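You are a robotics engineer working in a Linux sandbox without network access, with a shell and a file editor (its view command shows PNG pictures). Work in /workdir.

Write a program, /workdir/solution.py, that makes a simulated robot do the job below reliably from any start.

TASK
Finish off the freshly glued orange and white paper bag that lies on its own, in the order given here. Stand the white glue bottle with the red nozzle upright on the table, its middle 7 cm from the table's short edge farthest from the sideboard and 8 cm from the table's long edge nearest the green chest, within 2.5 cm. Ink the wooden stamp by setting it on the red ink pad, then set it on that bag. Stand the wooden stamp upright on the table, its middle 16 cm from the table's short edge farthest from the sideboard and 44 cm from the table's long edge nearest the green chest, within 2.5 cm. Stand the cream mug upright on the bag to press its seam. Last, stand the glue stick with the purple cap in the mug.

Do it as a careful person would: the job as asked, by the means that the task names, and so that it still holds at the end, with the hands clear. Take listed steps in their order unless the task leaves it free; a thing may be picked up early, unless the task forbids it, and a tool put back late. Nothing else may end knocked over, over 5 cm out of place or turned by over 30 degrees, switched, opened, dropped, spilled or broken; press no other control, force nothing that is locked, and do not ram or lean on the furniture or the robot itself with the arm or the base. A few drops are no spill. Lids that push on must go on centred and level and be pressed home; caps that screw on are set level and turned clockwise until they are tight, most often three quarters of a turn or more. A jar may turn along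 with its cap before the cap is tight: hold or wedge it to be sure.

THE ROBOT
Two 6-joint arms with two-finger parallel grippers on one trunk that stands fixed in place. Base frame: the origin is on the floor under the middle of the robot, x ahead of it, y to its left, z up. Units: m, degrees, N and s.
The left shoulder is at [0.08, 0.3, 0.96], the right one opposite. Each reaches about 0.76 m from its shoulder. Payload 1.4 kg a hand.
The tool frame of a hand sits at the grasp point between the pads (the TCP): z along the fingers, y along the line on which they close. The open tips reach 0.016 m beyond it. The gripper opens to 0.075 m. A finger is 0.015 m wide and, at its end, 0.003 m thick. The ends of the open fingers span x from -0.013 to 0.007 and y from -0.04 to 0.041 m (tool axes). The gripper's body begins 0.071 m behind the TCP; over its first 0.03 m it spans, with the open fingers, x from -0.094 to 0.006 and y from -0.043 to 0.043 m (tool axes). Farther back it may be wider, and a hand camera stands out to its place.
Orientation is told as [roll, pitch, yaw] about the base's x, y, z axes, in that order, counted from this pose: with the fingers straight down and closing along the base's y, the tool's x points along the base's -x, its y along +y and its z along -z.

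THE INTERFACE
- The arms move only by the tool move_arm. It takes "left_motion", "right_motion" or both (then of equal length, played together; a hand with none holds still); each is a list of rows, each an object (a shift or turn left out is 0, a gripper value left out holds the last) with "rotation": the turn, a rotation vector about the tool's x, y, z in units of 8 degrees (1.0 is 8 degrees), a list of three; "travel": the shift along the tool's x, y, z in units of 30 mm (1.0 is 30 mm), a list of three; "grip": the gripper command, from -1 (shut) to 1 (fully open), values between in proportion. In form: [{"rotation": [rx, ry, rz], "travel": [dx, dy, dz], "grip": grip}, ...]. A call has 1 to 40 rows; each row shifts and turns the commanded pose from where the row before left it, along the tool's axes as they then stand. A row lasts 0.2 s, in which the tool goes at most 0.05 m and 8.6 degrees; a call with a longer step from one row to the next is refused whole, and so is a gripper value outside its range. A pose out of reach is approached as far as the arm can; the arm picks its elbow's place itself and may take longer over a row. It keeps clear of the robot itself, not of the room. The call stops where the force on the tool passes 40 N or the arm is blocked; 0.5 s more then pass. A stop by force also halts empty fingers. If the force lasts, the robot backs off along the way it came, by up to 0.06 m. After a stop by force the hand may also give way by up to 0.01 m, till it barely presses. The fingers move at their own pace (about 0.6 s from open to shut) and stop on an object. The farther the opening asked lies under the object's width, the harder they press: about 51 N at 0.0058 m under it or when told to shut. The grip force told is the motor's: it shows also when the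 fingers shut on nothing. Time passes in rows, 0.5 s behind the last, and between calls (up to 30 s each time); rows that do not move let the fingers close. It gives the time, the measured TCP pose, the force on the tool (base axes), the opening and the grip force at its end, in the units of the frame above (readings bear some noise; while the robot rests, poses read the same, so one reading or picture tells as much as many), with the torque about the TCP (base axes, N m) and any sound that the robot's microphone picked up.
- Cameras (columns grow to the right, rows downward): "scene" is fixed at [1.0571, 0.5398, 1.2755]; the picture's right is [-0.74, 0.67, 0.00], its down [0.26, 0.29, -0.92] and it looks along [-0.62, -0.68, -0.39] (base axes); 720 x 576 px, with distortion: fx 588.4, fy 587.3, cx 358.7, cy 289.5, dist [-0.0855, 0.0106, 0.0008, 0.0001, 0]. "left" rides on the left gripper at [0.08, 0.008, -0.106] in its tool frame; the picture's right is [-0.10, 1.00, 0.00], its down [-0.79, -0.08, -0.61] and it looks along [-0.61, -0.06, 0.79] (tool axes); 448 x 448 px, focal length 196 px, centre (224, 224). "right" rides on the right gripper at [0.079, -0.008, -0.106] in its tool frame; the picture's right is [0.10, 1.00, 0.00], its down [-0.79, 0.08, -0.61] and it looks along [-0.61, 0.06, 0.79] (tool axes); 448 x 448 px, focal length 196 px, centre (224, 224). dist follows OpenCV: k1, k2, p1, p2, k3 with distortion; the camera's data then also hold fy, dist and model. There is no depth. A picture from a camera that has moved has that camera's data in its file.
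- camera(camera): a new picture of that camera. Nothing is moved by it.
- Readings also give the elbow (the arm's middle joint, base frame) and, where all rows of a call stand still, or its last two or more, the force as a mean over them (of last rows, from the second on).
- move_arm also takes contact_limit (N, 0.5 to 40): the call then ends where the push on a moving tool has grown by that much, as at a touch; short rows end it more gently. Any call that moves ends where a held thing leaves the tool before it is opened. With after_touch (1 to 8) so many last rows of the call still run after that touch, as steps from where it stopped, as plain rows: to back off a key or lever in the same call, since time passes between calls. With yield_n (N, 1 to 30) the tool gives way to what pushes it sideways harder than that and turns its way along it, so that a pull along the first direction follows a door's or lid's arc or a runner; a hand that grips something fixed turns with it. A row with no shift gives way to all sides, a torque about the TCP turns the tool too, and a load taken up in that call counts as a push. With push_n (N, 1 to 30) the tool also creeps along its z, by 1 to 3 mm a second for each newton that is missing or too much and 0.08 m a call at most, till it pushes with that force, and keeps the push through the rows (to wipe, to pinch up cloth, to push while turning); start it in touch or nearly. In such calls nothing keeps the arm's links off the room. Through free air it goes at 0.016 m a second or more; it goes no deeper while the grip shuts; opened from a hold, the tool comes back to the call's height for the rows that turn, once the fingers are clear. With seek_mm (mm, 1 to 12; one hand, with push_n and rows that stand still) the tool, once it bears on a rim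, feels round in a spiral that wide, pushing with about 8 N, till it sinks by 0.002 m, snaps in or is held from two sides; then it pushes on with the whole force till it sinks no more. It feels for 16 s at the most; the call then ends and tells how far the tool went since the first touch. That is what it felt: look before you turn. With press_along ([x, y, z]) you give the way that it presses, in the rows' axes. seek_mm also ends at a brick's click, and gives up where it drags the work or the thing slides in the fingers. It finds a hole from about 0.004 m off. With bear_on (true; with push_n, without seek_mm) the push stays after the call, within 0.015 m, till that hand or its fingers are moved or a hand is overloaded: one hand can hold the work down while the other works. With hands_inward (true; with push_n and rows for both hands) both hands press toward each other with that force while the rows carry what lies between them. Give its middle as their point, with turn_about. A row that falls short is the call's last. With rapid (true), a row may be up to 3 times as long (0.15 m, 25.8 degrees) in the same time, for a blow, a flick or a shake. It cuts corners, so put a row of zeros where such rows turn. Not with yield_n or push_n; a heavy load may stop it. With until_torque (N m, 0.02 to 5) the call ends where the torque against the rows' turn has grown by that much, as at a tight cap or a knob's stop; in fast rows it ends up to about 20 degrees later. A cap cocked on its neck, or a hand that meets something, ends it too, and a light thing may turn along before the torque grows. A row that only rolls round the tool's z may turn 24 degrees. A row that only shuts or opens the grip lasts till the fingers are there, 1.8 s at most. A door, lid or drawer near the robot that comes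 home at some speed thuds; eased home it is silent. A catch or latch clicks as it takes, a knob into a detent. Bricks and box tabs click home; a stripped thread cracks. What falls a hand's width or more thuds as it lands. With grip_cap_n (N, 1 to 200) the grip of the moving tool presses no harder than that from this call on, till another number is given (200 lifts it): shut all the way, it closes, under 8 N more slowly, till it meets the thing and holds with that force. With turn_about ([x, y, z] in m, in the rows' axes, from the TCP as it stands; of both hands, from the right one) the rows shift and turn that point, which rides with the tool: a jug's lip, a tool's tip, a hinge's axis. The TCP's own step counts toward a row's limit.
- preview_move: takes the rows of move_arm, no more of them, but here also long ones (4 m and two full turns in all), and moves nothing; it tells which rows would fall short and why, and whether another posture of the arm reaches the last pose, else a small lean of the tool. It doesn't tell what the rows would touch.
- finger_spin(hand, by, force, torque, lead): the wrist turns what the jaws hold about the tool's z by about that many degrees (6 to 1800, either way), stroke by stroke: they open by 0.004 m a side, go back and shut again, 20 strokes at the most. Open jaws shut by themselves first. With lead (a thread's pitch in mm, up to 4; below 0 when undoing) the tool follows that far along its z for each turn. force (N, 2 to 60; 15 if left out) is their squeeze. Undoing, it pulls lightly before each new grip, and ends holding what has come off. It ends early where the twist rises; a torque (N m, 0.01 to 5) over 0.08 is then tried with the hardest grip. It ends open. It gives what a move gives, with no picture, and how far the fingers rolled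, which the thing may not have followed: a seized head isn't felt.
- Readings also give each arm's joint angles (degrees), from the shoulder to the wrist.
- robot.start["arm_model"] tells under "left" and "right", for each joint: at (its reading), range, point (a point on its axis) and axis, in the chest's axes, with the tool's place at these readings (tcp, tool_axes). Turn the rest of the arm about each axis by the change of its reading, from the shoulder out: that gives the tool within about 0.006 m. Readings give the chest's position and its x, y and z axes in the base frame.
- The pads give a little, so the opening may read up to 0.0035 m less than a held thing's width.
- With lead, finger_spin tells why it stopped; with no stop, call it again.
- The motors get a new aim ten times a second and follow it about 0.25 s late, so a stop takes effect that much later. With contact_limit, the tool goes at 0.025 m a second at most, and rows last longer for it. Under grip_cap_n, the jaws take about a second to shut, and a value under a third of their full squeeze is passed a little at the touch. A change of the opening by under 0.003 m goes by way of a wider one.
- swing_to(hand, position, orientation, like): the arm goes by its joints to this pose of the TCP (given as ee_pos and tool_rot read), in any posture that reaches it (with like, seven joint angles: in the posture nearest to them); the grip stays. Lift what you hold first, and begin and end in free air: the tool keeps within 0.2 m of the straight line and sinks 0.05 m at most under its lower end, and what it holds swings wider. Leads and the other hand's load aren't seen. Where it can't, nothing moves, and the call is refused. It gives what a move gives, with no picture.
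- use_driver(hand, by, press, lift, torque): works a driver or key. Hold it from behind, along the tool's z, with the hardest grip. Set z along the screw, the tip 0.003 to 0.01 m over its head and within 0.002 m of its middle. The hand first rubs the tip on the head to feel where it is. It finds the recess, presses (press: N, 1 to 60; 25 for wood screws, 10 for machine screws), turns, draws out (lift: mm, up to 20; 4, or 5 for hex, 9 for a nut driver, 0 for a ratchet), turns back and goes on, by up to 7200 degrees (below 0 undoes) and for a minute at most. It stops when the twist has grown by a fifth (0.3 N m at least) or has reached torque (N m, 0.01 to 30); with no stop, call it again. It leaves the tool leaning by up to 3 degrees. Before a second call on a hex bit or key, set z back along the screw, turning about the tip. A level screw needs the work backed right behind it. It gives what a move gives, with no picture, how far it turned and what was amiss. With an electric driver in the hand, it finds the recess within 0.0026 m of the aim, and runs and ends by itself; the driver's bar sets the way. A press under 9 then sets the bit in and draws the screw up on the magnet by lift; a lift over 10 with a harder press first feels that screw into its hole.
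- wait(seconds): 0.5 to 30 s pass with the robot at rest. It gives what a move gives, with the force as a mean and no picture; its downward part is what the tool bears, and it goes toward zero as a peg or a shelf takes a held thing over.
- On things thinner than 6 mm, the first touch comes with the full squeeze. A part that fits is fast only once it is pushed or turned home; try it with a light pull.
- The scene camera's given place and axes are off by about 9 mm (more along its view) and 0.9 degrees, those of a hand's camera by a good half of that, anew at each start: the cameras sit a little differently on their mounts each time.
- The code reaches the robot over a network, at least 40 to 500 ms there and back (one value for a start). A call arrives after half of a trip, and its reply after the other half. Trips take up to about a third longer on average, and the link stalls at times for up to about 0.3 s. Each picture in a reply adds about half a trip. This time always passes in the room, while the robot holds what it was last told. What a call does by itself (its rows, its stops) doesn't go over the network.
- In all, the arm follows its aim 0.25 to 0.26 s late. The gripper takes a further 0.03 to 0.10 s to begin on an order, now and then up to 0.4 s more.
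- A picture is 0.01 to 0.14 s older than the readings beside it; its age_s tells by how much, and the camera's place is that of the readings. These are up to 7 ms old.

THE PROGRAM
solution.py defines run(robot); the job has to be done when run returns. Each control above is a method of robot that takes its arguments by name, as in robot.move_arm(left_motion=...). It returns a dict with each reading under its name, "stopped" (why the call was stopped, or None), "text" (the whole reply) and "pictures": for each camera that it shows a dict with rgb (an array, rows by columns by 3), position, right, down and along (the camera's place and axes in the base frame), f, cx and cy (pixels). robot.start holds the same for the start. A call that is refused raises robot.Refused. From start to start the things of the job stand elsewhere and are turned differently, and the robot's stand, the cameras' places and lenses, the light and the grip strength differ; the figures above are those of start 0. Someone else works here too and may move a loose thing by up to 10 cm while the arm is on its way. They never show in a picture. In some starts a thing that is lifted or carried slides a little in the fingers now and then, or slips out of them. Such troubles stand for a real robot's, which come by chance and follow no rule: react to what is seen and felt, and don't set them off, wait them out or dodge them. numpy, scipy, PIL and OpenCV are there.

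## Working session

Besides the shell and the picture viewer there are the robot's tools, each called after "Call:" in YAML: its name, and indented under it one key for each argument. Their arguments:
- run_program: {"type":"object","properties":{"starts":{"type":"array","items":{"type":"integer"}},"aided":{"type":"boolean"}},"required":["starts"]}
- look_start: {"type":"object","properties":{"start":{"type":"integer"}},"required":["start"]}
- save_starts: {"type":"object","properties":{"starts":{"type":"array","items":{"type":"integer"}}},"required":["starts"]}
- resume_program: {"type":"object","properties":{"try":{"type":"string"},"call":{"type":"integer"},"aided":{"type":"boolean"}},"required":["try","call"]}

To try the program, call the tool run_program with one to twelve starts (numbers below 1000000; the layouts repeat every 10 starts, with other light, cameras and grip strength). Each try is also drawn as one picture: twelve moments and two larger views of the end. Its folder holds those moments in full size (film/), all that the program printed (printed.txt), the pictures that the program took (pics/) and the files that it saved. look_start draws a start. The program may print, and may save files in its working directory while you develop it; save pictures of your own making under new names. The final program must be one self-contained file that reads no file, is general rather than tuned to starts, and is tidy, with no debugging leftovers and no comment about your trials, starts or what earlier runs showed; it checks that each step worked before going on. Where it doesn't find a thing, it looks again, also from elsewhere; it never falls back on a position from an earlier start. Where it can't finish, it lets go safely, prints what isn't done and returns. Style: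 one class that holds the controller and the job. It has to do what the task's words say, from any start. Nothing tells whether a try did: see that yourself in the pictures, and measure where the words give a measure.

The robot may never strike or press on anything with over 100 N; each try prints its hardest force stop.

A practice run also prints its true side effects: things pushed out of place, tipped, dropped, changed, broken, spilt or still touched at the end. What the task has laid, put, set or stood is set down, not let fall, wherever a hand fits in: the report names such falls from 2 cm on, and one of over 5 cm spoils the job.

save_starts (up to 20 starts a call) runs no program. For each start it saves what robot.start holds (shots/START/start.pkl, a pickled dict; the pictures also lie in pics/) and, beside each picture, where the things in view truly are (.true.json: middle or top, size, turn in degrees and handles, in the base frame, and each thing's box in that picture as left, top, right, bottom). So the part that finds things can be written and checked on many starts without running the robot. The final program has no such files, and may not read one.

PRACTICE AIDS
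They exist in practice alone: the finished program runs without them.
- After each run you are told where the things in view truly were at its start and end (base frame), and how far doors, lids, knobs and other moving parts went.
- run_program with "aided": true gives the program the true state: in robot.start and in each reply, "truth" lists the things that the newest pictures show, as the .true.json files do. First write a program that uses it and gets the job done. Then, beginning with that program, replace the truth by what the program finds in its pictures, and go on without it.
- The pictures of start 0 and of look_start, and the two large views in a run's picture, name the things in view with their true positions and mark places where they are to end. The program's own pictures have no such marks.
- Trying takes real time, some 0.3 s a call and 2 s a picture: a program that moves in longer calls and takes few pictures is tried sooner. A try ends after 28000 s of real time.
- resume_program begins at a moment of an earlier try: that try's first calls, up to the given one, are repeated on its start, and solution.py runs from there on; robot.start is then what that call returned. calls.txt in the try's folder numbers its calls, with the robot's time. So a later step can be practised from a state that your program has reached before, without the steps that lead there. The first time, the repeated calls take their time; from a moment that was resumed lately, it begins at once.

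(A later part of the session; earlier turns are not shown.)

```bash
cd /workdir && export OMP_NUM_THREADS=1 OPENBLAS_NUM_THREADS=1 && timeout 300 python dev/rep.py 008_start103 1; timeout 300 python dev/rep.py 008_start106 1 150 340
```

```text
20 PLAN glue bottle right c2.4 lean44>45 t1
35 load q0.77 G[ 0 7 57] lean44 roll0 w52.2 | err[11 0 -1] tilt 89/90 foot0.785
39 load q0.70 G[ 0 5 56] lean45 roll1 w52.2 | err[ 7 -1 0] tilt 1/1 foot0.771
47 == glue bottle at its place True off[5 1]t0 | err[ 8 -1 1] tilt 0/0 foot0.75
47 PLAN stamp right c1.6 lean48>48 t1
65 load q0.94 G[-1 -3 63] lean52 roll0 w29.9 | err[10 -2 -1] tilt 4/0 foot0.79
69 load q0.89 G[-1 -2 64] lean50 roll-0 w29.9 | err[10 -4 -1] tilt 3/5 foot0.784
69 MISSING mug [.54]
69 line_up FALSE
82 load q0.90 G[ 0 -1 64] lean49 roll-0 w29.9 | err[ 9 -4 0] tilt 1/2 foot0.785
90 == ink the stamp True off[7 2]t0 | err[ 8 -4 0] tilt 0/0 foot0.764
90 PLAN stamp right c0.9 lean40>40 t1
107 load q0.92 G[ 0 0 61] lean41 roll1 w30.1 | err[10 -3 -1] tilt 2/0 foot0.801
111 load q0.73 G[ 1 -1 60] lean42 roll1 w30.1 | err[9 0 1] tilt 1/1 foot0.771
118 == stamp the bag True off[ 9 17]t0 | err[ 8 -2 -1] tilt 0/0 foot0.751
118 PLAN stamp right c1.2 lean48>48 t4
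132 load q0.81 G[ 3 -10 59] lean63 roll-1 w29.9 | err[10 1 -1] tilt 14/0 foot0.788
132 carry NONE
136 load q0.82 G[ 1 -4 58] lean53 roll-2 w29.9 | err[ 7 -3 0] tilt 10/15 foot0.767
136 line_up FALSE
141 load q0.84 G[ 1 -3 59] lean51 roll-0 w29.9 | err[ 6 -3 -1] tilt 2/5 foot0.77
146 put_aside
148 == d the stamp at its place False off[-223 -87]t0 | err[ 8 -1 0] tilt 0/0 foot0.75
148 PLAN stamp right c1.2 lean48>48 t3
161 load q0.86 G[ 1 -2 59] lean51 roll-1 w30.1 | err[ 7 -4 0] tilt 4/0 foot0.784
165 load q0.93 G[ 1 -3 60] lean52 roll-0 w30.1 | err[10 -4 -1] tilt 1/4 foot0.769
172 == d the stamp at its place True off[5 3]t0 | err[ 6 -4 0] tilt 0/0 foot0.75
172 PLAN mug right c0.8 lean24>24 t3
186 load q0.85 G[-30 23 76] lean27 roll-1 w6.4 | err[ 7 -2 5] tilt 4/2 foot0.787
190 load q0.85 G[-30 24 73] lean29 roll2 w6.4 | err[7 0 5] tilt 4/4 foot0.756
198 == stand the mug on the bag True off[9 0]t0 | err[ 7 -1 1] tilt 0/0 foot0.75
198 PLAN glue stick right c2.1 lean0>0 t17
209 STOP right stopped in row 3 (right hand): the held thing left the tool; the commanded  F[0.5, 0.0, -0.1]
210 move False x2 [ 0 0 -3] [-0.   0.3 -0. ]
212 pick_up FALSE
215   search glue stick 0.83 was [.83] d[ 2 -3 -40]
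215 find glue stick looks3 | err[ 6 -3 1] tilt 0/0 foot0.75
215 == he glue stick in the mug False off[ 109 -243]t0 | err[ 6 -3 1] tilt 0/0 foot0.75
215 PLAN glue stick right c2.1 lean0>0 t14
228 load q0.86 G[ 2 -4 86] lean2 roll-2 w24.4 | err[ 5 -4 -1] tilt 1/1 foot0.783
231 load q0.79 G[ 1 -4 91] lean2 roll-2 w24.2 | err[ 8 -4 -5] tilt 2/2 foot0.873
234 load q0.73 G[ 0 -1 89] lean3 roll-1 w24.2 | err[ 3 -1 -3] tilt 3/1 foot0.787
242 == he glue stick in the mug True off[ 5 -1]t0 | err[ 7 -3 4] tilt 0/0 foot0.757
247   search glue stick 0.64 was [.12] d[-36 -3  7]
247 find glue stick looks3 | err[-7 -4 6] tilt 27/0 foot0.757
247 PLAN glue stick right c4.4 lean9>32 t2
252 still_fits FALSE
252 pick_up FALSE
252 == he glue stick in the mug False off[ 5 -1]t0 | err[-8 1 7] tilt 27/0 foot0.757
252 PLAN glue stick right c4.7 lean3>24 t4
256 MISSING glue stick [.46]
256 pick_up FALSE
262   search glue stick 0.77 was [.72] d[36 -9 -7]
262 find glue stick looks6 | err[ 8 -4 5] tilt 0/0 foot0.757
262 == he glue stick in the mug False off[ 5 -1]t0 | err[ 8 -4 5] tilt 0/0 foot0.757
262 PLAN glue stick right c3.7 lean8>8 t9
277 load q0.79 G[ 5 4 93] lean7 roll0 w23.7 | err[ 6 -2 2] tilt 1/0 foot0.792
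280 load q0.78 G[ 8 5 95] lean9 roll-0 w23.7 | err[ 8 -3 0] tilt 1/0 foot0.872
283 load q0.82 G[ 8 5 95] lean13 roll1 w23.7 | err[ 5 -1 1] tilt 4/0 foot0.786
291 == he glue stick in the mug True off[ 2 -1]t0 | err[ 7 -2 5] tilt 0/0 foot0.757
300 find glue stick looks7 | err[ 8 -4 5] tilt 0/0 foot0.757
   calls 302 real 1677
154 == stand the mug on the bag True off[4 6]t0 | err[-4 3 1] tilt 0/0 foot0.75
154 PLAN glue stick right c2.0 lean16>16 t15
168 load q0.68 G[ 0 0 87] lean11 roll-2 w24.3 | err[-2 1 -4] tilt 4/1 foot0.783
172 load q0.84 G[ 0 2 85] lean14 roll-2 w24.3 | err[-2 1 -3] tilt 3/5 foot0.868
175 load q0.80 G[-1 4 87] lean14 roll-2 w24.3 | err[-1 1 -4] tilt 1/3 foot0.783
175 MISSING mug [.6]
175 line_up FALSE
184 carry NONE
188 load q0.76 G[ 2 -3 84] lean11 roll-1 w24.0 | err[-5 1 -1] tilt 3/2 foot0.773
188 MISSING bag [.84]
188 line_up FALSE
198 load q0.74 G[ 2 -3 83] lean10 roll-1 w24.0 | err[-5 1 0] tilt 1/5 foot0.77
203 put_aside
205 == he glue stick in the mug False off[ 107 -200]t0 | err[-2 2 1] tilt 0/0 foot0.75
205 PLAN glue stick right c2.0 lean8>8 t16
218 load q0.74 G[ 2 3 81] lean9 roll-2 w24.3 | err[-1 2 0] tilt 1/1 foot0.781
222 load q0.84 G[ 1 0 86] lean6 roll-2 w24.3 | err[-3 0 -4] tilt 3/1 foot0.865
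225 load q0.75 G[ 1 0 86] lean11 roll-2 w24.3 | err[-6 3 -3] tilt 6/2 foot0.785
225 MISSING mug [.51]
225 line_up FALSE
231 load q0.85 G[ 2 3 85] lean7 roll-2 w24.3 | err[-1 1 -3] tilt 5/4 foot0.874
234 load q0.87 G[ 3 2 83] lean15 roll-2 w24.3 | err[-5 3 -2] tilt 8/1 foot0.788
243 == he glue stick in the mug True off[ 8 -3]t0 | err[-3 1 2] tilt 0/0 foot0.757
248   search glue stick 0.55 was [.55] d[ 22 -52  3]
248 find glue stick looks3 | err[ 19 -3 -43] tilt 90/0 foot0.757
248 PLAN NONE
262 find glue stick looks14 | err[-7 18 7] tilt 26/0 foot0.757
265 find mug looks3 | err[-1 5 0] tilt 0/0 foot0.75
265 == he glue stick in the mug False off[ 8 -3]t0 | err[-7 18 7] tilt 26/0 foot0.757
265 PLAN NONE
282 find glue stick looks17 | err[-3 1 2] tilt 0/0 foot0.757
285 find mug looks3 | err[ 7 -11  1] tilt 0/0 foot0.75
285 == he glue stick in the mug False off[ 8 -3]t0 | err[-3 1 2] tilt 0/0 foot0.757
285 PLAN glue stick right c4.0 lean16>16 t10
299 load q0.85 G[-1 7 93] lean15 roll-1 w24.0 | err[-2 2 -3] tilt 1/1 foot0.792
302 load q0.79 G[ 0 8 93] lean14 roll-2 w24.0 | err[-1 2 -3] tilt 1/1 foot0.876
305 load q0.81 G[ 0 3 91] lean5 roll-3 w23.7 | err[ 0 -1 1] tilt 10/2 foot0.785
305 line_up FALSE
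309 load q0.83 G[ 0 6 92] lean13 roll-2 w24.0 | err[-3 2 -2] tilt 9/12 foot0.871
309 line_up FALSE
312 load q0.77 G[ 0 8 96] lean14 roll-2 w24.0 | err[-2 1 -6] tilt 1/3 foot0.87
315 load q0.66 G[ 1 8 96] lean19 roll-2 w23.7 | err[-5 3 -6] tilt 5/2 foot0.793
325 TRUE MOVE glue stick [ 0 -5 -36] tilt 0
326 == he glue stick in the mug True off[ 1 -1]t0 | err[-2 1 2] tilt 0/0 foot0.757
334 find glue stick looks6 | err[-2 0 2] tilt 0/0 foot0.757
   calls 336 real 1889
```

```bash
cd /workdir && cat dev/p2.py; cat dev/ds.py; cat dev/off.py
```

```text
    # ------------------------------------------------------------------ pictures

    def camera_pose(self, picture):
        left, _, right = np.linalg.svd(np.array([picture[key] for key in ("right", "down", "along")]).T)
        return self.pose(picture["position"], axes=left @ right)

    def make_view(self, name, picture):
        """A picture with its lens, the pose at which it was read and the pixels free of the robot."""
        arm = self.arms.get(name)
        view = Record(camera=name, arm=arm, rgb=np.asarray(picture["rgb"]), read=self.camera_pose(picture), colours={},
                      focal=np.array([picture["f"], picture.get("fy", picture["f"])]),
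                      centre=np.array([picture["cx"], picture["cy"]]),
                      distortion=np.array(picture.get("dist", np.zeros(5))), change=self.error[:6].copy())
        if arm:
            view.read = view.read @ np.linalg.inv(arm.given_mount)
            view.effects = self.error_effects(arm, view.read)
            view.change, view.opening = view.effects @ self.error[arm.errors], self.opening(arm)
        self.place_view(view)
        robot = np.zeros(view.rgb.shape[:2], np.uint8)
        for other in self.arms.values():
            if other is arm:
                robot |= cv2.dilate(self.silhouette(view, self.gripper_parts(view.opening), view.origin),
                                    np.ones((7, 7) if self.matched else (21, 21)))
                continue
            centres, radii = self.arm_spheres(other, self.tool(other)[None], self.opening(other))
            for pixel, depth, radius in zip(*self.project(view, centres[0]), radii):
                if depth > 0.06:
                    cv2.circle(robot, np.int32(pixel).tolist(), int(view.focal[0] * (radius + 0.006) / depth), 1, -1)
        view.free = (1 - robot).astype(np.float32)
        for thing in self.things.values():
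            if thing.pose is not None and not thing.flat:
                robot |= cv2.dilate(self.silhouette(view, thing.parts, thing.pose), np.ones((7, 7)))
        view.bare = 1 - robot
        return view

    def balanced(self, view):
        """The picture without its grain and its camera's colour cast, which burnt-out pixels do not have."""
        image = self.blur(view.rgb, 0.6)
        unburnt = np.clip((255 - image.min(-1, keepdims=True)) / 60, 0, 1)
        return image * (1 + np.float32(self.gains[view.camera] - 1) * unburnt)

    def place_view(self, view):
        view.origin = self.displaced(view.read, view.change)
        view.pose = view.origin @ view.arm.mount if view.arm else view.origin

    def take_view(self, name):
        """A new picture; once the robot is calibrated, it refines the calibration too."""
        view = self.make_view(name, self.robot.camera(camera=name)["pictures"][name])
        if not view.arm:
            self.scenes = self.scenes[:2] + [view]
        elif self.matched:
            for old in self.matched:
                old.colours = {}
            self.locate_view(view)
        return view

    @staticmethod
    def distort(view, flat):
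        k1, k2, p1, p2, k3 = view.distortion
        x, y = flat[..., 0], flat[..., 1]
        r = np.minimum(x * x + y * y, 2)
        gain = 1 + r * (k1 + r * (k2 + r * k3))
        return np.stack([x * gain + 2 * p1 * x * y + p2 * (r + 2 * x * x),
                         y * gain + 2 * p2 * x * y + p1 * (r + 2 * y * y)], -1)

    def project(self, view, points):
        """Pixels and depths of points; points behind the camera land far outside the picture."""
        local = (points - view.pose[:3, 3].astype(points.dtype)) @ view.pose[:3, :3].astype(points.dtype)
        depth = local[..., 2]
        flat = np.where(depth[..., None] > 0.005, local[..., :2] / np.maximum(depth, 0.005)[..., None], 20)
        return (self.distort(view, flat) if view.distortion.any() else flat) * view.focal + view.centre, depth

    def on_table(self, view, pixels):
        """Where the rays through pixels meet the table's plane."""
        flat = seen = (pixels - view.centre) / view.focal
        for _ in range(4 * view.distortion.any()):
            flat = flat + seen - self.distort(view, flat)
        rays = np.c_[flat, np.ones(len(flat))] @ view.pose[:3, :3].T
        return view.pose[:3, 3] + rays * (TABLE_TOP - view.pose[2, 3]) / rays[:, 2:]

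    def plane_motion(self, view, points):
        """How points seen on the table's plane move as the view is displaced (n x 2 x 6)."""
        rays = points - view.pose[:3, 3]
        onto_plane = np.eye(3) - rays[:, :, None] * UP / rays[:, 2, None, None]
        return (onto_plane @ self.point_motion(points, view.origin[:3, 3]))[:, :2]

    def silhouette(self, view, parts, pose):
        mask = np.zeros(view.rgb.shape[:2], np.uint8)
        for part in parts:
            pixels, depth = self.project(view, self.apply(pose, part.corners))
            if (depth > 0.005).sum() > 2:
                corners = np.int32(np.clip(pixels[depth > 0.005] - 0.5, -2000, 2000) * 8)
                cv2.fillConvexPoly(mask, cv2.convexHull(corners), 1, shift=3)
        return mask

    # ------------------------------------------------------------------ calibration

    def plan_view(self, view):
        """The picture laid on the table's plane: where cloth and other things are, and the check pattern."""
        pixels, depth = self.project(view, GRID)
        image = self.sample(self.balanced(view), pixels)
        footprint = depth ** 2 / (view.focal[0] * (view.pose[2, 3] - TABLE_TOP))
        seen = cv2.erode(np.uint8((self.sample(np.float32(view.bare), pixels) > 0.99) & (footprint < 0.009)), np.ones((3, 3))) > 0
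        light = image.sum(-1) + 12
        redness, warmth = (image[..., 0] - image[..., 1]) / light, (image[..., 1] - image[..., 2]) / light
        plain = seen & (np.abs(warmth + 0.01) < 0.05) & (light < 480) & (np.abs(redness - 0.03) < 0.25)
        checked = (self.blur(plain & (redness < -0.025), 6) > 0.05) & (self.blur(plain & (redness > 0.05), 6) > 0.05)
        cloth = cv2.morphologyEx(np.uint8(plain & checked), cv2.MORPH_CLOSE, np.ones((3, 3))).astype(np.float32)
        other = seen & ~plain & (light > 90) & (cloth == 0)
        inner = cv2.erode(cloth, np.ones((3, 3)))

        def mean(values, sigma):
            return self.blur(values * inner, sigma) / (self.blur(inner, sigma) + 1e-4)

        pattern = []
        for values, sigma, weight in ((redness, 7, 1.0), (np.log(light), 3, 0.6)):
            detail = mean(values, 1) - mean(values, sigma)
            pattern.append(weight * inner * np.clip(detail / np.sqrt(mean(detail ** 2, 7) + 2e-5), -2, 2))
        return Record(image=image, seen=seen, inner=inner, layout=cloth - other, pattern=np.stack(pattern, -1))

    def balance(self, views):
        """Sets each camera's gains so that it sees the cloth in its usual hue."""
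        for camera, gains in self.gains.items():
            plans = [self.plan_view(view) for view in views if view.camera == camera]
            cloth = np.concatenate([plan.image[plan.inner > 0] for plan in plans])
            if len(cloth) > 1000:
                gains *= CLOTH_HUE * cloth[:, 1].mean() / cloth.mean(0)
        for view in views:
            view.colours = {}

    def update_reference(self):
        plans = [self.plan_view(view) for view in self.scenes]
        count = sum(plan.inner for plan in plans)
        self.reference = Record(pattern=sum(plan.pattern for plan in plans) / np.maximum(count, 1)[..., None],
                                inner=np.minimum(count, 1), change=self.error[:6].copy(),
                                layout=np.clip(sum(plan.layout for plan in plans), -1, 1))

    def correlate(self, plan, reach, with_layout=False):
        """For patches of a plan view: how well each fits the reference at shifts of up to reach cells.

        The check repeats; the layout of cloth and other things tells which repeat is the right one.
        """
        half, reference = 10, self.reference
        size, span = (2 * half + 1,) * 2, half + reach
        cover = cv2.blur(plan.inner * cv2.blur(reference.inner, (reach, reach)), size)
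        known = cv2.blur(np.abs(plan.layout * reference.layout), size)
        own_energy, energy = (plan.pattern ** 2).sum(-1), (reference.pattern ** 2).sum(-1)
        points, fits = [], []
        for i, j in itertools.product(*(range(span, length - span, 12) for length in cover.shape)):
            if cover[i, j] < 0.35 and not (with_layout and known[i, j] > 0.5):
                continue
            patch = np.s_[i - half:i + half + 1, j - half:j + half + 1]
            window = np.s_[i - span:i + span + 1, j - span:j + span + 1]

            def slide(fixed, moving):
                return cv2.matchTemplate(fixed[window], moving[patch], cv2.TM_CCORR)

            fit = slide(reference.pattern, plan.pattern) / np.sqrt(
                (slide(energy, plan.inner) + 25) * (slide(reference.inner, own_energy) + 25))
            fits.append(fit + 0.7 * slide(reference.layout, plan.layout) / np.prod(size) if with_layout else fit)
            weight = plan.inner[patch] * reference.inner[patch] + 1e-3
            points.append((GRID[patch] * weight[..., None]).sum((0, 1), float) / weight.sum(dtype=float))
        return np.reshape(points, (-1, 3)), np.reshape(fits, (-1, 2 * reach + 1, 2 * reach + 1))

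    def search_view(self, view):
        """Tries the displacements that the calibration still leaves open and takes the one that fits best."""
        effects = np.zeros((6, len(self.error)))
        effects[:, view.arm.errors] = view.effects
        scene = self.scenes[0]
        ahead = self.on_table(view, view.centre * np.array([[0.5, 0.2], [1.5, 0.2], [1, 0.6]]))
        effects -= np.linalg.lstsq(self.plane_motion(view, ahead).reshape(6, 6),
                                   self.plane_motion(scene, ahead).reshape(6, 6), rcond=1e-2)[0] @ np.eye(6, len(self.error))
        root = np.linalg.cholesky(effects @ self.error_covariance @ effects.T + np.diag((1.5 * VIEW_SPREAD) ** 2))
        spread = np.linalg.norm(self.plane_motion(view, ahead) @ root, axis=2).mean()
        reach = int(np.clip(3 * spread / CELL, 7, 32))
        points, fits = self.correlate(self.plan_view(view), reach, with_layout=True)
        if len(points) < 8:
            return 0
        motion = self.plane_motion(view, points) @ root / CELL
        patches = np.arange(len(points))[:, None]

        def score(tries):
            cells = np.clip(np.rint(motion @ tries.T).astype(int) + reach, 0, 2 * reach)
            return fits[patches, cells[:, 0], cells[:, 1]].sum(0) - 0.2 * (tries ** 2).sum(1)

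        tries = self.random.normal(size=(30 * reach ** 2, 6))
        tries = tries[np.argsort(-score(tries))[:3 * reach]]
        step = np.linalg.cholesky(np.linalg.inv(np.einsum("kai,kaj->ij", motion, motion) / len(points) / 6 + 2 * np.eye(6)))
        for size in np.geomspace(0.8, 0.1, 10):
            near = tries[:, None] + size * self.random.normal(size=(len(tries), 40, 6)) @ step.T
            near[:, 0] = tries
            scores = score(near.reshape(-1, 6)).reshape(len(tries), -1)
            tries, scores = near[np.arange(len(tries)), scores.argmax(1)], scores.max(1)
        best = tries[scores.argmax()]
        rivals = np.linalg.norm(motion @ (tries - best).T, axis=1).mean(0) > 6
        view.change = view.change + root @ best
        self.place_view(view)
        return scores.max() - scores[rivals].max(initial=0)

    def match_view(self, view):
        """Pairs the view's pixels with the scene camera's where both show the same bit of cloth."""
        reach, own, theirs = 4, [], []
        for point, fit in zip(*self.correlate(self.plan_view(view), reach)):
            i, j = np.unravel_index(fit.argmax(), fit.shape)
            if fit[i, j] > 0.55 and 0 < min(i, j) and max(i, j) < 2 * reach:
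                before, after = fit[[i - 1, i], [j, j - 1]], fit[[i + 1, i], [j, j + 1]]
                peak = (i, j) + (after - before) / (4 * fit[i, j] - 2 * after - 2 * before + 1e-9)
                own.append(point)
                theirs.append(point + CELL * np.r_[peak - reach, 0])
        if len(own) < 8:
            return False
        scene = Record(**{**vars(self.scenes[0]), "change": self.reference.change})
        self.place_view(scene)
        view.pairs = self.project(view, np.array(own))[0], self.project(scene, np.array(theirs))[0]
        return True

    def adjust(self):
        """Fits the scene camera's, the arms' and each picture's errors to all pixel pairs."""
        count = len(self.error)
        for _ in range(5):
            normal, pull, views = np.diag(self.error_spread ** -2.0), -self.error / self.error_spread ** 2, []
            for view in self.matched:
                own, theirs = self.on_table(view, view.pairs[0]), self.on_table(self.scenes[0], view.pairs[1])
                rows = np.zeros((2 * len(own) + 6, 6 + count))
                rows[:-6, :6] = self.plane_motion(view, own).reshape(-1, 6)
                rows[:-6, 6:12] = -self.plane_motion(self.scenes[0], theirs).reshape(-1, 6)
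                rows[-6:, :6], rows[-6:, 6 + view.arm.errors] = np.eye(6), -view.effects
                gaps, residual = (theirs - own)[:, :2], view.change - view.effects @ self.error[view.arm.errors]
                trust = 1 / (1 + (gaps ** 2).sum(1) / (0.002 ** 2 + np.median((gaps ** 2).sum(1))))
                weights = np.r_[np.repeat(trust, 2) / 0.0015 ** 2, VIEW_SPREAD ** -2.0]
                block, side = rows.T @ (rows * weights[:, None]), rows.T @ (weights * np.r_[gaps.ravel(), -residual])
                inverse = np.linalg.inv(block[:6, :6])
                normal += block[6:, 6:] - block[6:, :6] @ inverse @ block[:6, 6:]
                pull += side[6:] - block[6:, :6] @ inverse @ side[:6]
                views.append((view, inverse @ side[:6], inverse @ block[:6, 6:]))
            self.error_covariance = np.linalg.inv(normal)
            step = self.error_covariance @ pull
            self.error += step
            for view, alone, coupling in views:
                view.change = view.change + alone - coupling @ step
            for view in self.scenes:
                view.change = self.error[:6].copy()
            for view in self.matched + self.scenes:
                self.place_view(view)
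        if np.abs(self.error[:6] - self.reference.change).max() > 0.0005:
            self.update_reference()

    def locate_view(self, view):
        """Adds a hand picture to the calibration, if its cloth can be matched beyond doubt."""
        arm = view.arm
        view.change = view.effects @ self.error[arm.errors]
        self.place_view(view)
        expected = view.change
        if self.search_view(view) > 1.5 and self.match_view(view):
            self.matched.append(view)
            self.adjust()
            arm.residual = view.read[:3, 3], view.change - view.effects @ self.error[arm.errors]
            return True
        view.change = expected
        self.place_view(view)
        return False

    def calibrate_mount(self, arm, views):
        """Finds how the camera sits on the hand from the open fingers' outlines."""
        fingers = Record(name="fingers", parts=self.gripper_parts(views[0].opening), middle=np.zeros(3), labels=())
        camera = self.pose(axes=arm.given_mount[:3, :3])
        fixed = [Record(**{**vars(view), "pose": camera, "free": np.ones_like(view.free)}) for view in views]
        pose, _ = self.fit(fingers, self.pose(-arm.given_mount[:3, 3]), fixed, [0.005] * 3 + [0.006] * 3,
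                           reach=0.014, frame=np.eye(4))
        arm.mount = np.linalg.inv(pose) @ camera

    def calibrate(self, views):
        """Calibrates on the given hand pictures, beginning with the one that matches most clearly."""
        for _ in range(2):
            self.balance(views + self.scenes)
        for arm in self.arms.values():
            self.calibrate_mount(arm, [view for view in views if view.arm is arm])
        self.update_reference()
        views, clarity = [view for view in views if all(view is not old for old in self.matched)], []
        for view in views:
            self.place_view(view)
            clarity.append(self.search_view(view))
        waiting = [views[i] for i in np.argsort(clarity)[::-1]]
        for _ in range(2):
            waiting = [view for view in waiting if not self.locate_view(view)]
        for view in self.matched:
            self.match_view(view)
        self.adjust()
        for view in waiting:
            view.change = view.effects @ self.error[view.arm.errors]
            self.place_view(view)

"""Offline data set: views of logged runs with true poses brought into the run's estimated frame."""
from off import *
from rep import last_truth, MID, mm
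import glob
def tp(T,name):
    t=T.get(NAMES[name])
    if t is None: return None
    return true_pose(T,name)
class Run:
    def __init__(s,run):
        s.name=run; s.log=log=getlog(run); s.notes=notes=log[0]['notes']; s.B=B=BagFinisher(Record(start=log[0]))
        s.n0=[n for n in notes if n['name']=='survey'][0]; T=last_truth(log,s.n0['n']); s.layout=layout_truth(int(run.split('start')[1].split('_')[0]))
        a=[];b=[]
        for k,P in s.n0['poses'].items():
            t=T.get(NAMES[k])
            if t: a.append((t.get('centre') or t['top'])[:2]); b.append(B.apply(P,np.array(MID[k]))[0,:2])
        a,b=np.array(a),np.array(b); ok=np.linalg.norm(b-a-np.median(b-a,0),axis=1)<.015; a,b=a[ok],b[ok]; A,Bb=a-a.mean(0),b-b.mean(0)
        th=np.arctan2((A[:,0]*Bb[:,1]-A[:,1]*Bb[:,0]).sum(),(A*Bb).sum()); G=B.pose(turn=th*UP); G[:2,3]=b.mean(0)-G[:2,:2]@a.mean(0); s.G=G
        for t in B.things.values(): t.missing=False
        s.vn={n['n']-1:n for n in notes if n['name']=='take_view'}
        s.idx=[i for i in s.vn if i>=s.n0['n']]
        B.on_cloth=(B.apply(np.linalg.inv(s.n0['table']),GRID)[...,:2]>-.04).all(-1)&(B.apply(np.linalg.inv(s.n0['table']),GRID)[...,0]<.85); B.table=s.n0['table']
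        V=[s.view(i) for i in s.vn if i<s.n0['n']]; B.balance(V); B.balance(V); s.survey=V
    def view(s,i):
        n=s.vn[i]; r=n['r']; p=s.log[i]['pictures'][r['cam']]; rgb=np.asarray(p['rgb'])
        v=Record(arm=s.B.arms.get(r['cam']),cam=r['cam'],camera=r['cam'],rgb=rgb,colours={},focal=np.array([p['f'],p.get('fy',p['f'])]),centre=np.array([p['cx'],p['cy']]),distortion=np.array(p.get('dist',np.zeros(5))),pose=r['pose'],origin=r['origin'],i=i,matched=r['matched'])
        v.free=np.unpackbits(r['free'])[:rgb.shape[0]*rgb.shape[1]].reshape(rgb.shape[:2]).astype(np.float32); v.bare=np.uint8(v.free); return v
    def truth(s,i):
        """name -> (pose in the estimated frame or None if askew, truth entry)"""
        T={**s.layout,**last_truth(s.log,i+1)}; out={}
        for k in NAMES:
            t=T[NAMES[k]]; ok=k in('bag','ink pad') or t['tilt']<2 or (k=='glue bottle' and t['tilt']>86 and t['centre'][2]<.77)
            P=s.G@true_pose(T,k)
            out[k]=(P if ok else None,t)
        return out
    def held(s,i):
        n=s.vn[i]; return n['thing'] if any(g is not None for g in n['grasps'].values()) else None
def all_runs(pat='00[6-9]_*'): return [d.split('/')[-2] for d in sorted(glob.glob(f'/workdir/runs/{pat}/log.pkl'))]
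import sys,time; sys.path.insert(0,'/workdir/dev')
from lib import load,truth,table,pickle,np,cv2,json
from mont import mont
from sol import *
np.set_printoptions(precision=1,suppress=True,linewidth=200)
def draw(B,view,items,k=1.5):
    im=cv2.resize(view.rgb[...,::-1],None,fx=k,fy=k,interpolation=cv2.INTER_CUBIC)
    for thing,pose in items:
        if pose is None: continue
        for _,px,_,_ in B.outline(view,thing,pose,np.ones_like(view.free)):
            for p in px: cv2.circle(im,np.int32((p*k-.5)*4).tolist(),3,(0,255,0),-1,shift=2)
    return im
def from_log(run,idx):
    log=pickle.load(open(f'/workdir/runs/{run}/log.pkl','rb'))
    B=BagFinisher(Record(start=log[0])); B.scenes=[B.make_view('scene',log[0]['pictures']['scene'])]
    V=[B.make_view(h,log[0]['pictures'][h]) for h in HANDS]
    for i in idx:
        B.reading=log[i]; V.append(B.make_view(log[i]['tag'],log[i]['pictures'][log[i]['tag']]))
    return B,V,log
NAMES={'glue bottle':'glue bottle','stamp':'rubber stamp','mug':'mug','glue stick':'glue stick','ink pad':'ink pad','bag':'folded bag blank'}
def true_pose(T,name):
    t=T[NAMES[name]]; P=BagFinisher.pose; yaw=np.radians(t.get('yaw',0))
    if name=='bag':
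        c=np.array(t['corners']); d=max(c[0]-c[3],c[0]-c[1],key=np.linalg.norm); return P(np.r_[c.mean(0)[:2],.752],UP*np.arctan2(d[1],d[0]))
    if name=='ink pad': return P(t['top'],UP*yaw)
    if name=='glue bottle': return P(t['centre'],UP*yaw)@P(turn=(np.radians(t['tilt']),0,0))@P((0,0,-.0495))
    return P(np.r_[t['centre'][:2],t['foot_top_z'][0]],UP*yaw)@P((-.019*(name=='mug'),0,0))
def getlog(run): return pickle.load(open(f'/workdir/runs/{run}/log.pkl','rb'))
def survey_views(run,n=10):
    log=getlog(run); st=log[0]
    B=BagFinisher(Record(start=st)); B.scenes=[B.make_view('scene',st['pictures']['scene'])]
    V=[B.make_view(h,st['pictures'][h]) for h in HANDS]
    for e in log[1:]:
        if e['call']!='camera': B.reading.update({k:v for k,v in e.items() if k!='pictures'}); continue
        c=e['args']['camera']; v=B.make_view(c,e['pictures'][c])
        if c=='scene': B.scenes.append(v); break
        V.append(v)
    return B,V,log
def layout_truth(s):
    T={}
    for k in (s%10,s%10+10):
        for c in ('left','right','scene'):
            for t in json.load(open(f'/workdir/shots/{k}/pics/000_{c}.true.json'))['things']:
                if t['name']!='ink pad' or 'top' in t: T[t['name']]=t
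    return T
RUNS=[0,1,2,3,4,5,8,9,11,16]
```

```bash
cd /workdir && export OMP_NUM_THREADS=1 OPENBLAS_NUM_THREADS=1 && timeout 300 python dev/rep.py pics 008_start103 236 262 && cp dev/a.png dev/a1.png && timeout 300 python dev/rep.py pics 008_start106 238 285 h && cp dev/a.png dev/a2.png
```

```text
(no output)
```

View /workdir/dev/a1.png

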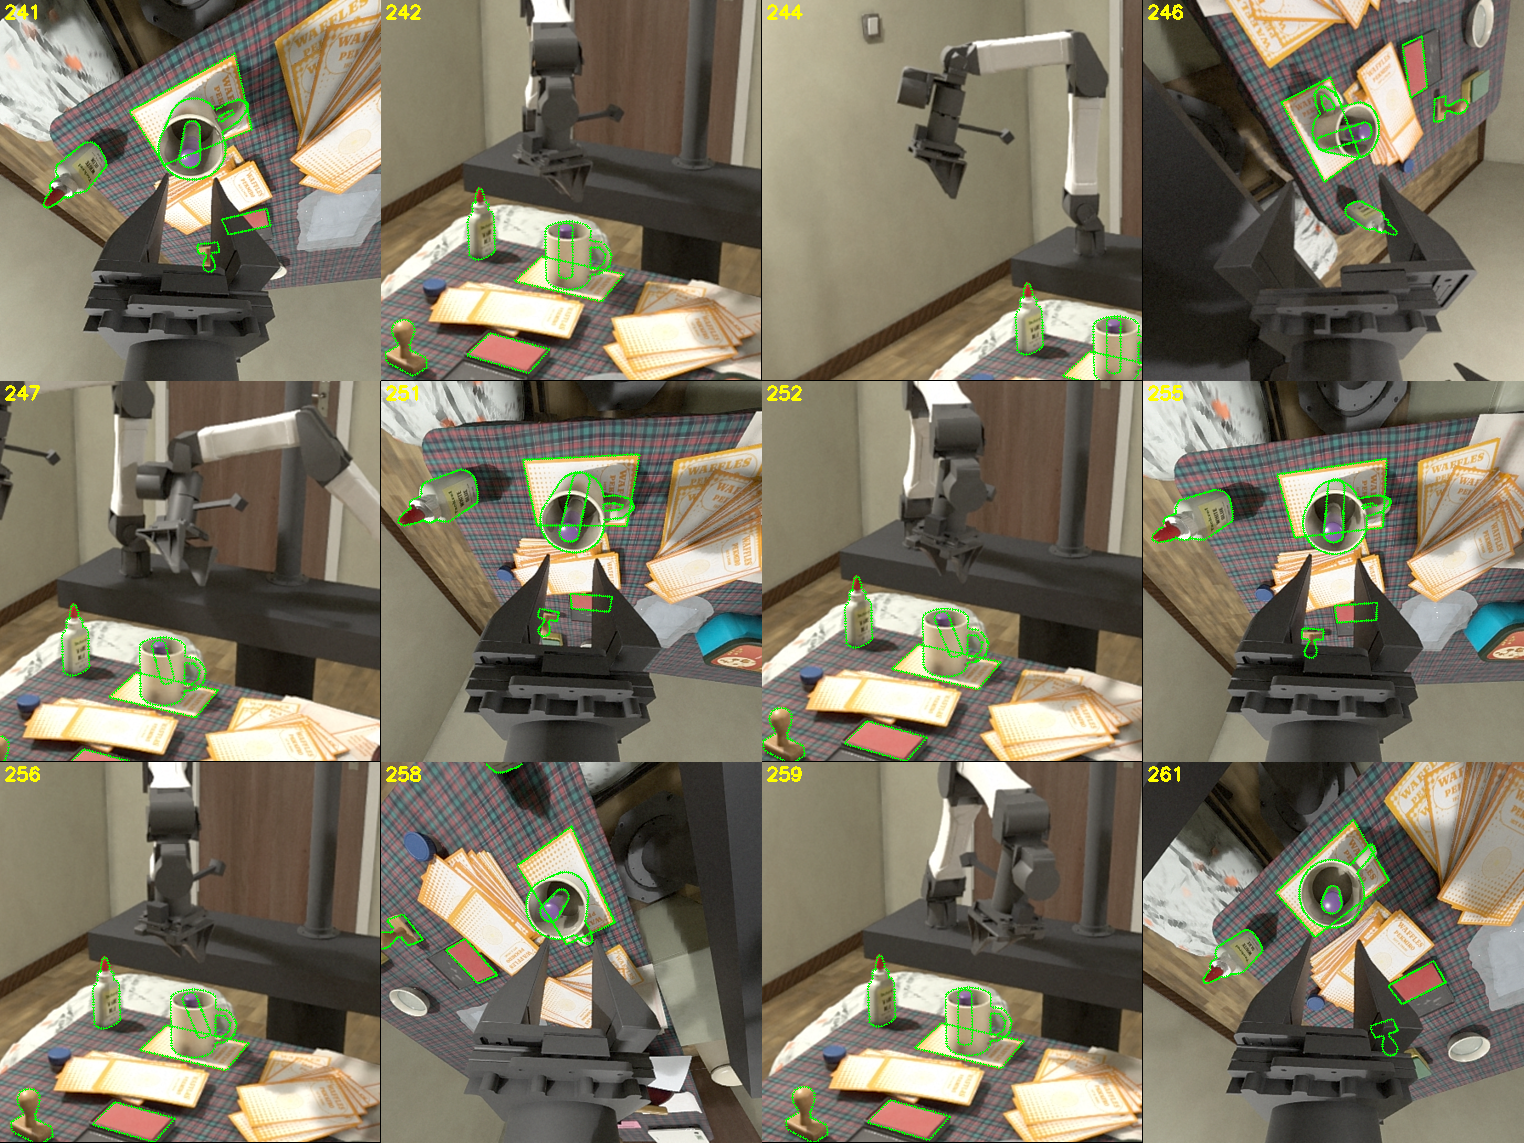

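View /workdir/dev/a2.png

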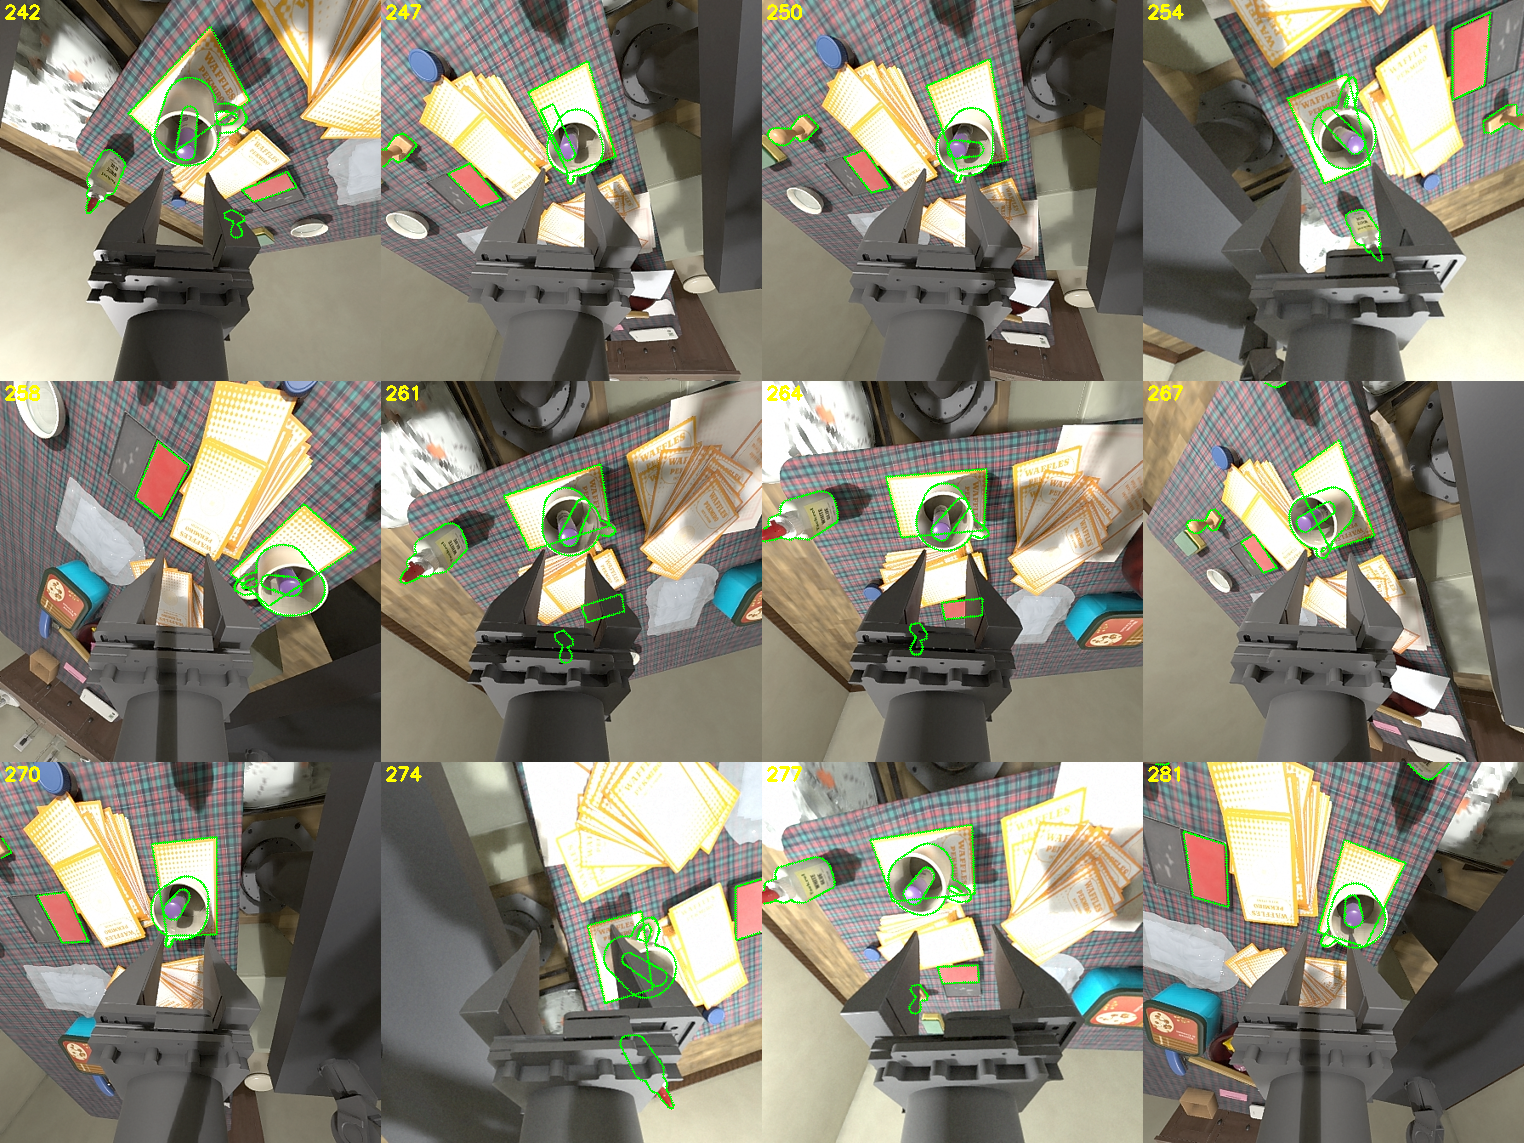

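```bash
cd /workdir && export OMP_NUM_THREADS=1 OPENBLAS_NUM_THREADS=1 && timeout 300 python dev/rep.py pics 008_start106 170 189 && cp dev/a.png dev/a1.png; timeout 300 python dev/rep.py 008_start118 1;  timeout 300 python dev/rep.py 008_start105 2 150 200
```

```text
20 PLAN glue stick right c0.5 lean8>8 ASIDE t40
33 load q0.87 G[ 0 5 83] lean8 roll-2 w24.1 | err[-4 2 1] tilt 1/1 foot0.783
37 load q0.90 G[ 0 6 84] lean8 roll-1 w24.1 | err[-6 3 1] tilt 1/1 foot0.761
44 == glue bottle at its place False off[33 2]t90 | err[-5 2 2] tilt 89/90 foot0.75
44 PLAN glue bottle right c2.4 lean16>15 ASIDE t3
57 load q0.75 G[ 0 11 51] lean106 roll-1 w52.2 | err[-4 2 3] tilt 88/90 foot0.782
61 load q0.83 G[-1 13 51] lean106 roll1 w52.2 | err[-2 2 0] tilt 91/92 foot0.765
68 == glue bottle at its place False off[60 38]t90 | err[-3 3 1] tilt 90/90 foot0.75
68 PLAN glue bottle right c2.7 lean30>60 t1
84 load q0.76 G[ 0 8 64] lean62 roll-0 w52.6 | err[-4 3 2] tilt 89/90 foot0.781
88 load q0.79 G[-1 10 65] lean61 roll0 w52.6 | err[-3 2 0] tilt 1/1 foot0.768
96 == glue bottle at its place True off[ 4 -6]t0 | err[-4 2 1] tilt 0/0 foot0.75
96 PLAN stamp left c1.0 lean40>40 t2
110 load q0.93 G[-1 0 55] lean41 roll2 w29.5 | err[-7 6 -1] tilt 2/0 foot0.782
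114 load q0.87 G[-1 0 55] lean39 roll1 w29.5 | err[-6 5 -1] tilt 2/1 foot0.784
124 == ink the stamp True off[6 1]t0 | err[-6 6 0] tilt 0/0 foot0.764
124 PLAN stamp right c0.7 lean32>32 t2
138 load q0.91 G[ 0 0 63] lean32 roll1 w29.9 | err[-5 6 -2] tilt 1/1 foot0.793
142 load q0.93 G[-1 2 62] lean30 roll0 w29.9 | err[-7 0 0] tilt 1/0 foot0.77
151 == stamp the bag True off[9 6]t0 | err[-7 1 1] tilt 0/0 foot0.751
151 PLAN stamp right c1.2 lean48>48 t4
164 load q0.91 G[-1 0 59] lean51 roll-3 w29.5 | err[-6 2 0] tilt 4/1 foot0.785
168 load q0.89 G[ 0 1 59] lean48 roll-1 w29.5 | err[-3 8 -1] tilt 3/3 foot0.769
175 == d the stamp at its place True off[-1 -4]t0 | err[-5 6 0] tilt 0/0 foot0.75
175 PLAN mug right c0.9 lean24>24 t2
193 load q0.88 G[-23 -28 75] lean27 roll2 w6.5 | err[-6 5 0] tilt 5/2 foot0.78
196 move False x2 [4 6 5] [ 1.  -0.9  0.2]
196 line_up FALSE
201 load q0.80 G[-21 -30 72] lean30 roll0 w6.5 | err[-7 -1 6] tilt 4/3 foot0.761
209 == stand the mug on the bag True off[-5 1]t0 | err[-10 -1  1] tilt 0/0 foot0.75
209 PLAN glue stick left c2.0 lean0>0 t28
214 still_fits FALSE
214 pick_up FALSE
214 == he glue stick in the mug False off[99 94]t0 | err[-8 3 2] tilt 0/0 foot0.75
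214 PLAN glue stick left c2.0 lean0>0 t26
223 still_fits FALSE
224 pick_up FALSE
224 == he glue stick in the mug False off[99 94]t0 | err[-9 3 3] tilt 0/0 foot0.75
224 PLAN glue stick left c2.0 lean8>8 t21
233 still_fits FALSE
234 pick_up FALSE
234 == he glue stick in the mug False off[99 94]t0 | err[-12  4  3] tilt 0/0 foot0.75
234 PLAN glue stick left c1.8 lean8>8 t26
248 load q0.86 G[ 4 6 89] lean9 roll-0 w23.8 | err[-10  2  0] tilt 2/1 foot0.783
252 load q0.85 G[ 3 5 88] lean9 roll-0 w23.8 | err[-8 1 0] tilt 0/1 foot0.87
255 load q0.82 G[ 4 7 91] lean18 roll-2 w23.8 | err[-7 6 1] tilt 9/0 foot0.782
255 line_up FALSE
259 load q0.78 G[ 5 6 91] lean11 roll-3 w23.8 | err[-7 2 1] tilt 7/10 foot0.874
263 load q0.75 G[ 3 4 89] lean6 roll-1 w23.8 | err[-8 1 4] tilt 5/3 foot0.782
271 == he glue stick in the mug True off[3 3]t0 | err[-7 3 5] tilt 0/0 foot0.757
279 find glue stick looks6 | err[-8 1 5] tilt 0/0 foot0.757
   calls 281 real 1719
150 move True x0 [ 1 0 -1] [0.  0.1 1.4]
151 grip r w6.2 f57.3 F[2.4, 0.9, 0.1]
153 move True x2 [0 1 1] [ 0.1 -0.2 -0.1]
155 load q0.87 G[ 29 -19 83] lean29 roll-2 w6.0 | err[ 3 -12  1] tilt 3/1 foot0.783
157 move True x1 [ 0 -1 1] [ 0.1 -0.1 -0.1]
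159 load q0.83 G[ 29 -20 82] lean31 roll-1 w6.0 | err[ 6 -6 2] tilt 3/3 foot0.764
160 move True x1 [1 1 2] [ 0.1 -0.5  0.1]
163 grip r w36.1 f0.1 F[0.3, -0.9, 0.2]
164 move True x1 [-1 -2 -5] [-0.6  0.2 -0.2]
166 == stand the mug on the bag True off[10 5]t0 | err[ 7 -6 2] tilt 0/0 foot0.75
166 PLAN glue stick right c2.0 lean16>16 t15
167 grip r w60.0 f0.0 F[0.8, 1.0, -1.0]
170 still_fits FALSE
170 move True x0 [0 0 0] [0. 0. 0.]
170 pick_up FALSE
170 == he glue stick in the mug False off[ 163 -231]t0 | err[ 4 -9 2] tilt 0/0 foot0.75
170 PLAN glue stick right c2.0 lean16>16 t13
171 grip r w60.0 f0.0 F[-4.3, 0.3, -1.2]
175 move True x1 [-2 -1 1] [-0.2  0.1 -0.2]
178 move True x2 [ 0 -1 2] [-0.2 -0.3 -0.2]
181 move True x1 [ 0 -1 0] [-0.4 -0.1 -0.3]
182 grip r w23.9 f22.1 F[0.1, 0.7, 0.0]
183 move True x1 [-1 0 1] [0.  0.1 0.1]
185 load q0.78 G[ 6 -3 87] lean11 roll0 w23.9 | err[ 0 -10  0] tilt 5/0 foot0.784
187 move True x1 [0 0 1] [-0.  -0.1 -0.2]
189 load q0.85 G[ 0 0 86] lean16 roll0 w23.9 | err[ 9 -6 2] tilt 5/5 foot0.866
190 move True x1 [1 0 1] [ 0.  -0.4 -0.1]
192 load q0.84 G[-5 3 89] lean26 roll0 w23.9 | err[ 8 -8 -1] tilt 11/1 foot0.783
192 line_up FALSE
193 move True x1 [1 2 1] [ 0.2  0.1 -0.1]
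194 move True x0 [ 1 -2 -3] [-0.3  0.1 -0.2]
196 load q0.80 G[-4 2 87] lean19 roll1 w23.9 | err[10 -5 2] tilt 7/11 foot0.874
197 move True x1 [1 1 3] [ 0.1 -0.3 -0.1]
199 load q0.86 G[-4 3 89] lean20 roll0 w23.9 | err[ 9 -4 -1] tilt 2/3 foot0.783
   calls 218 real 1202
```

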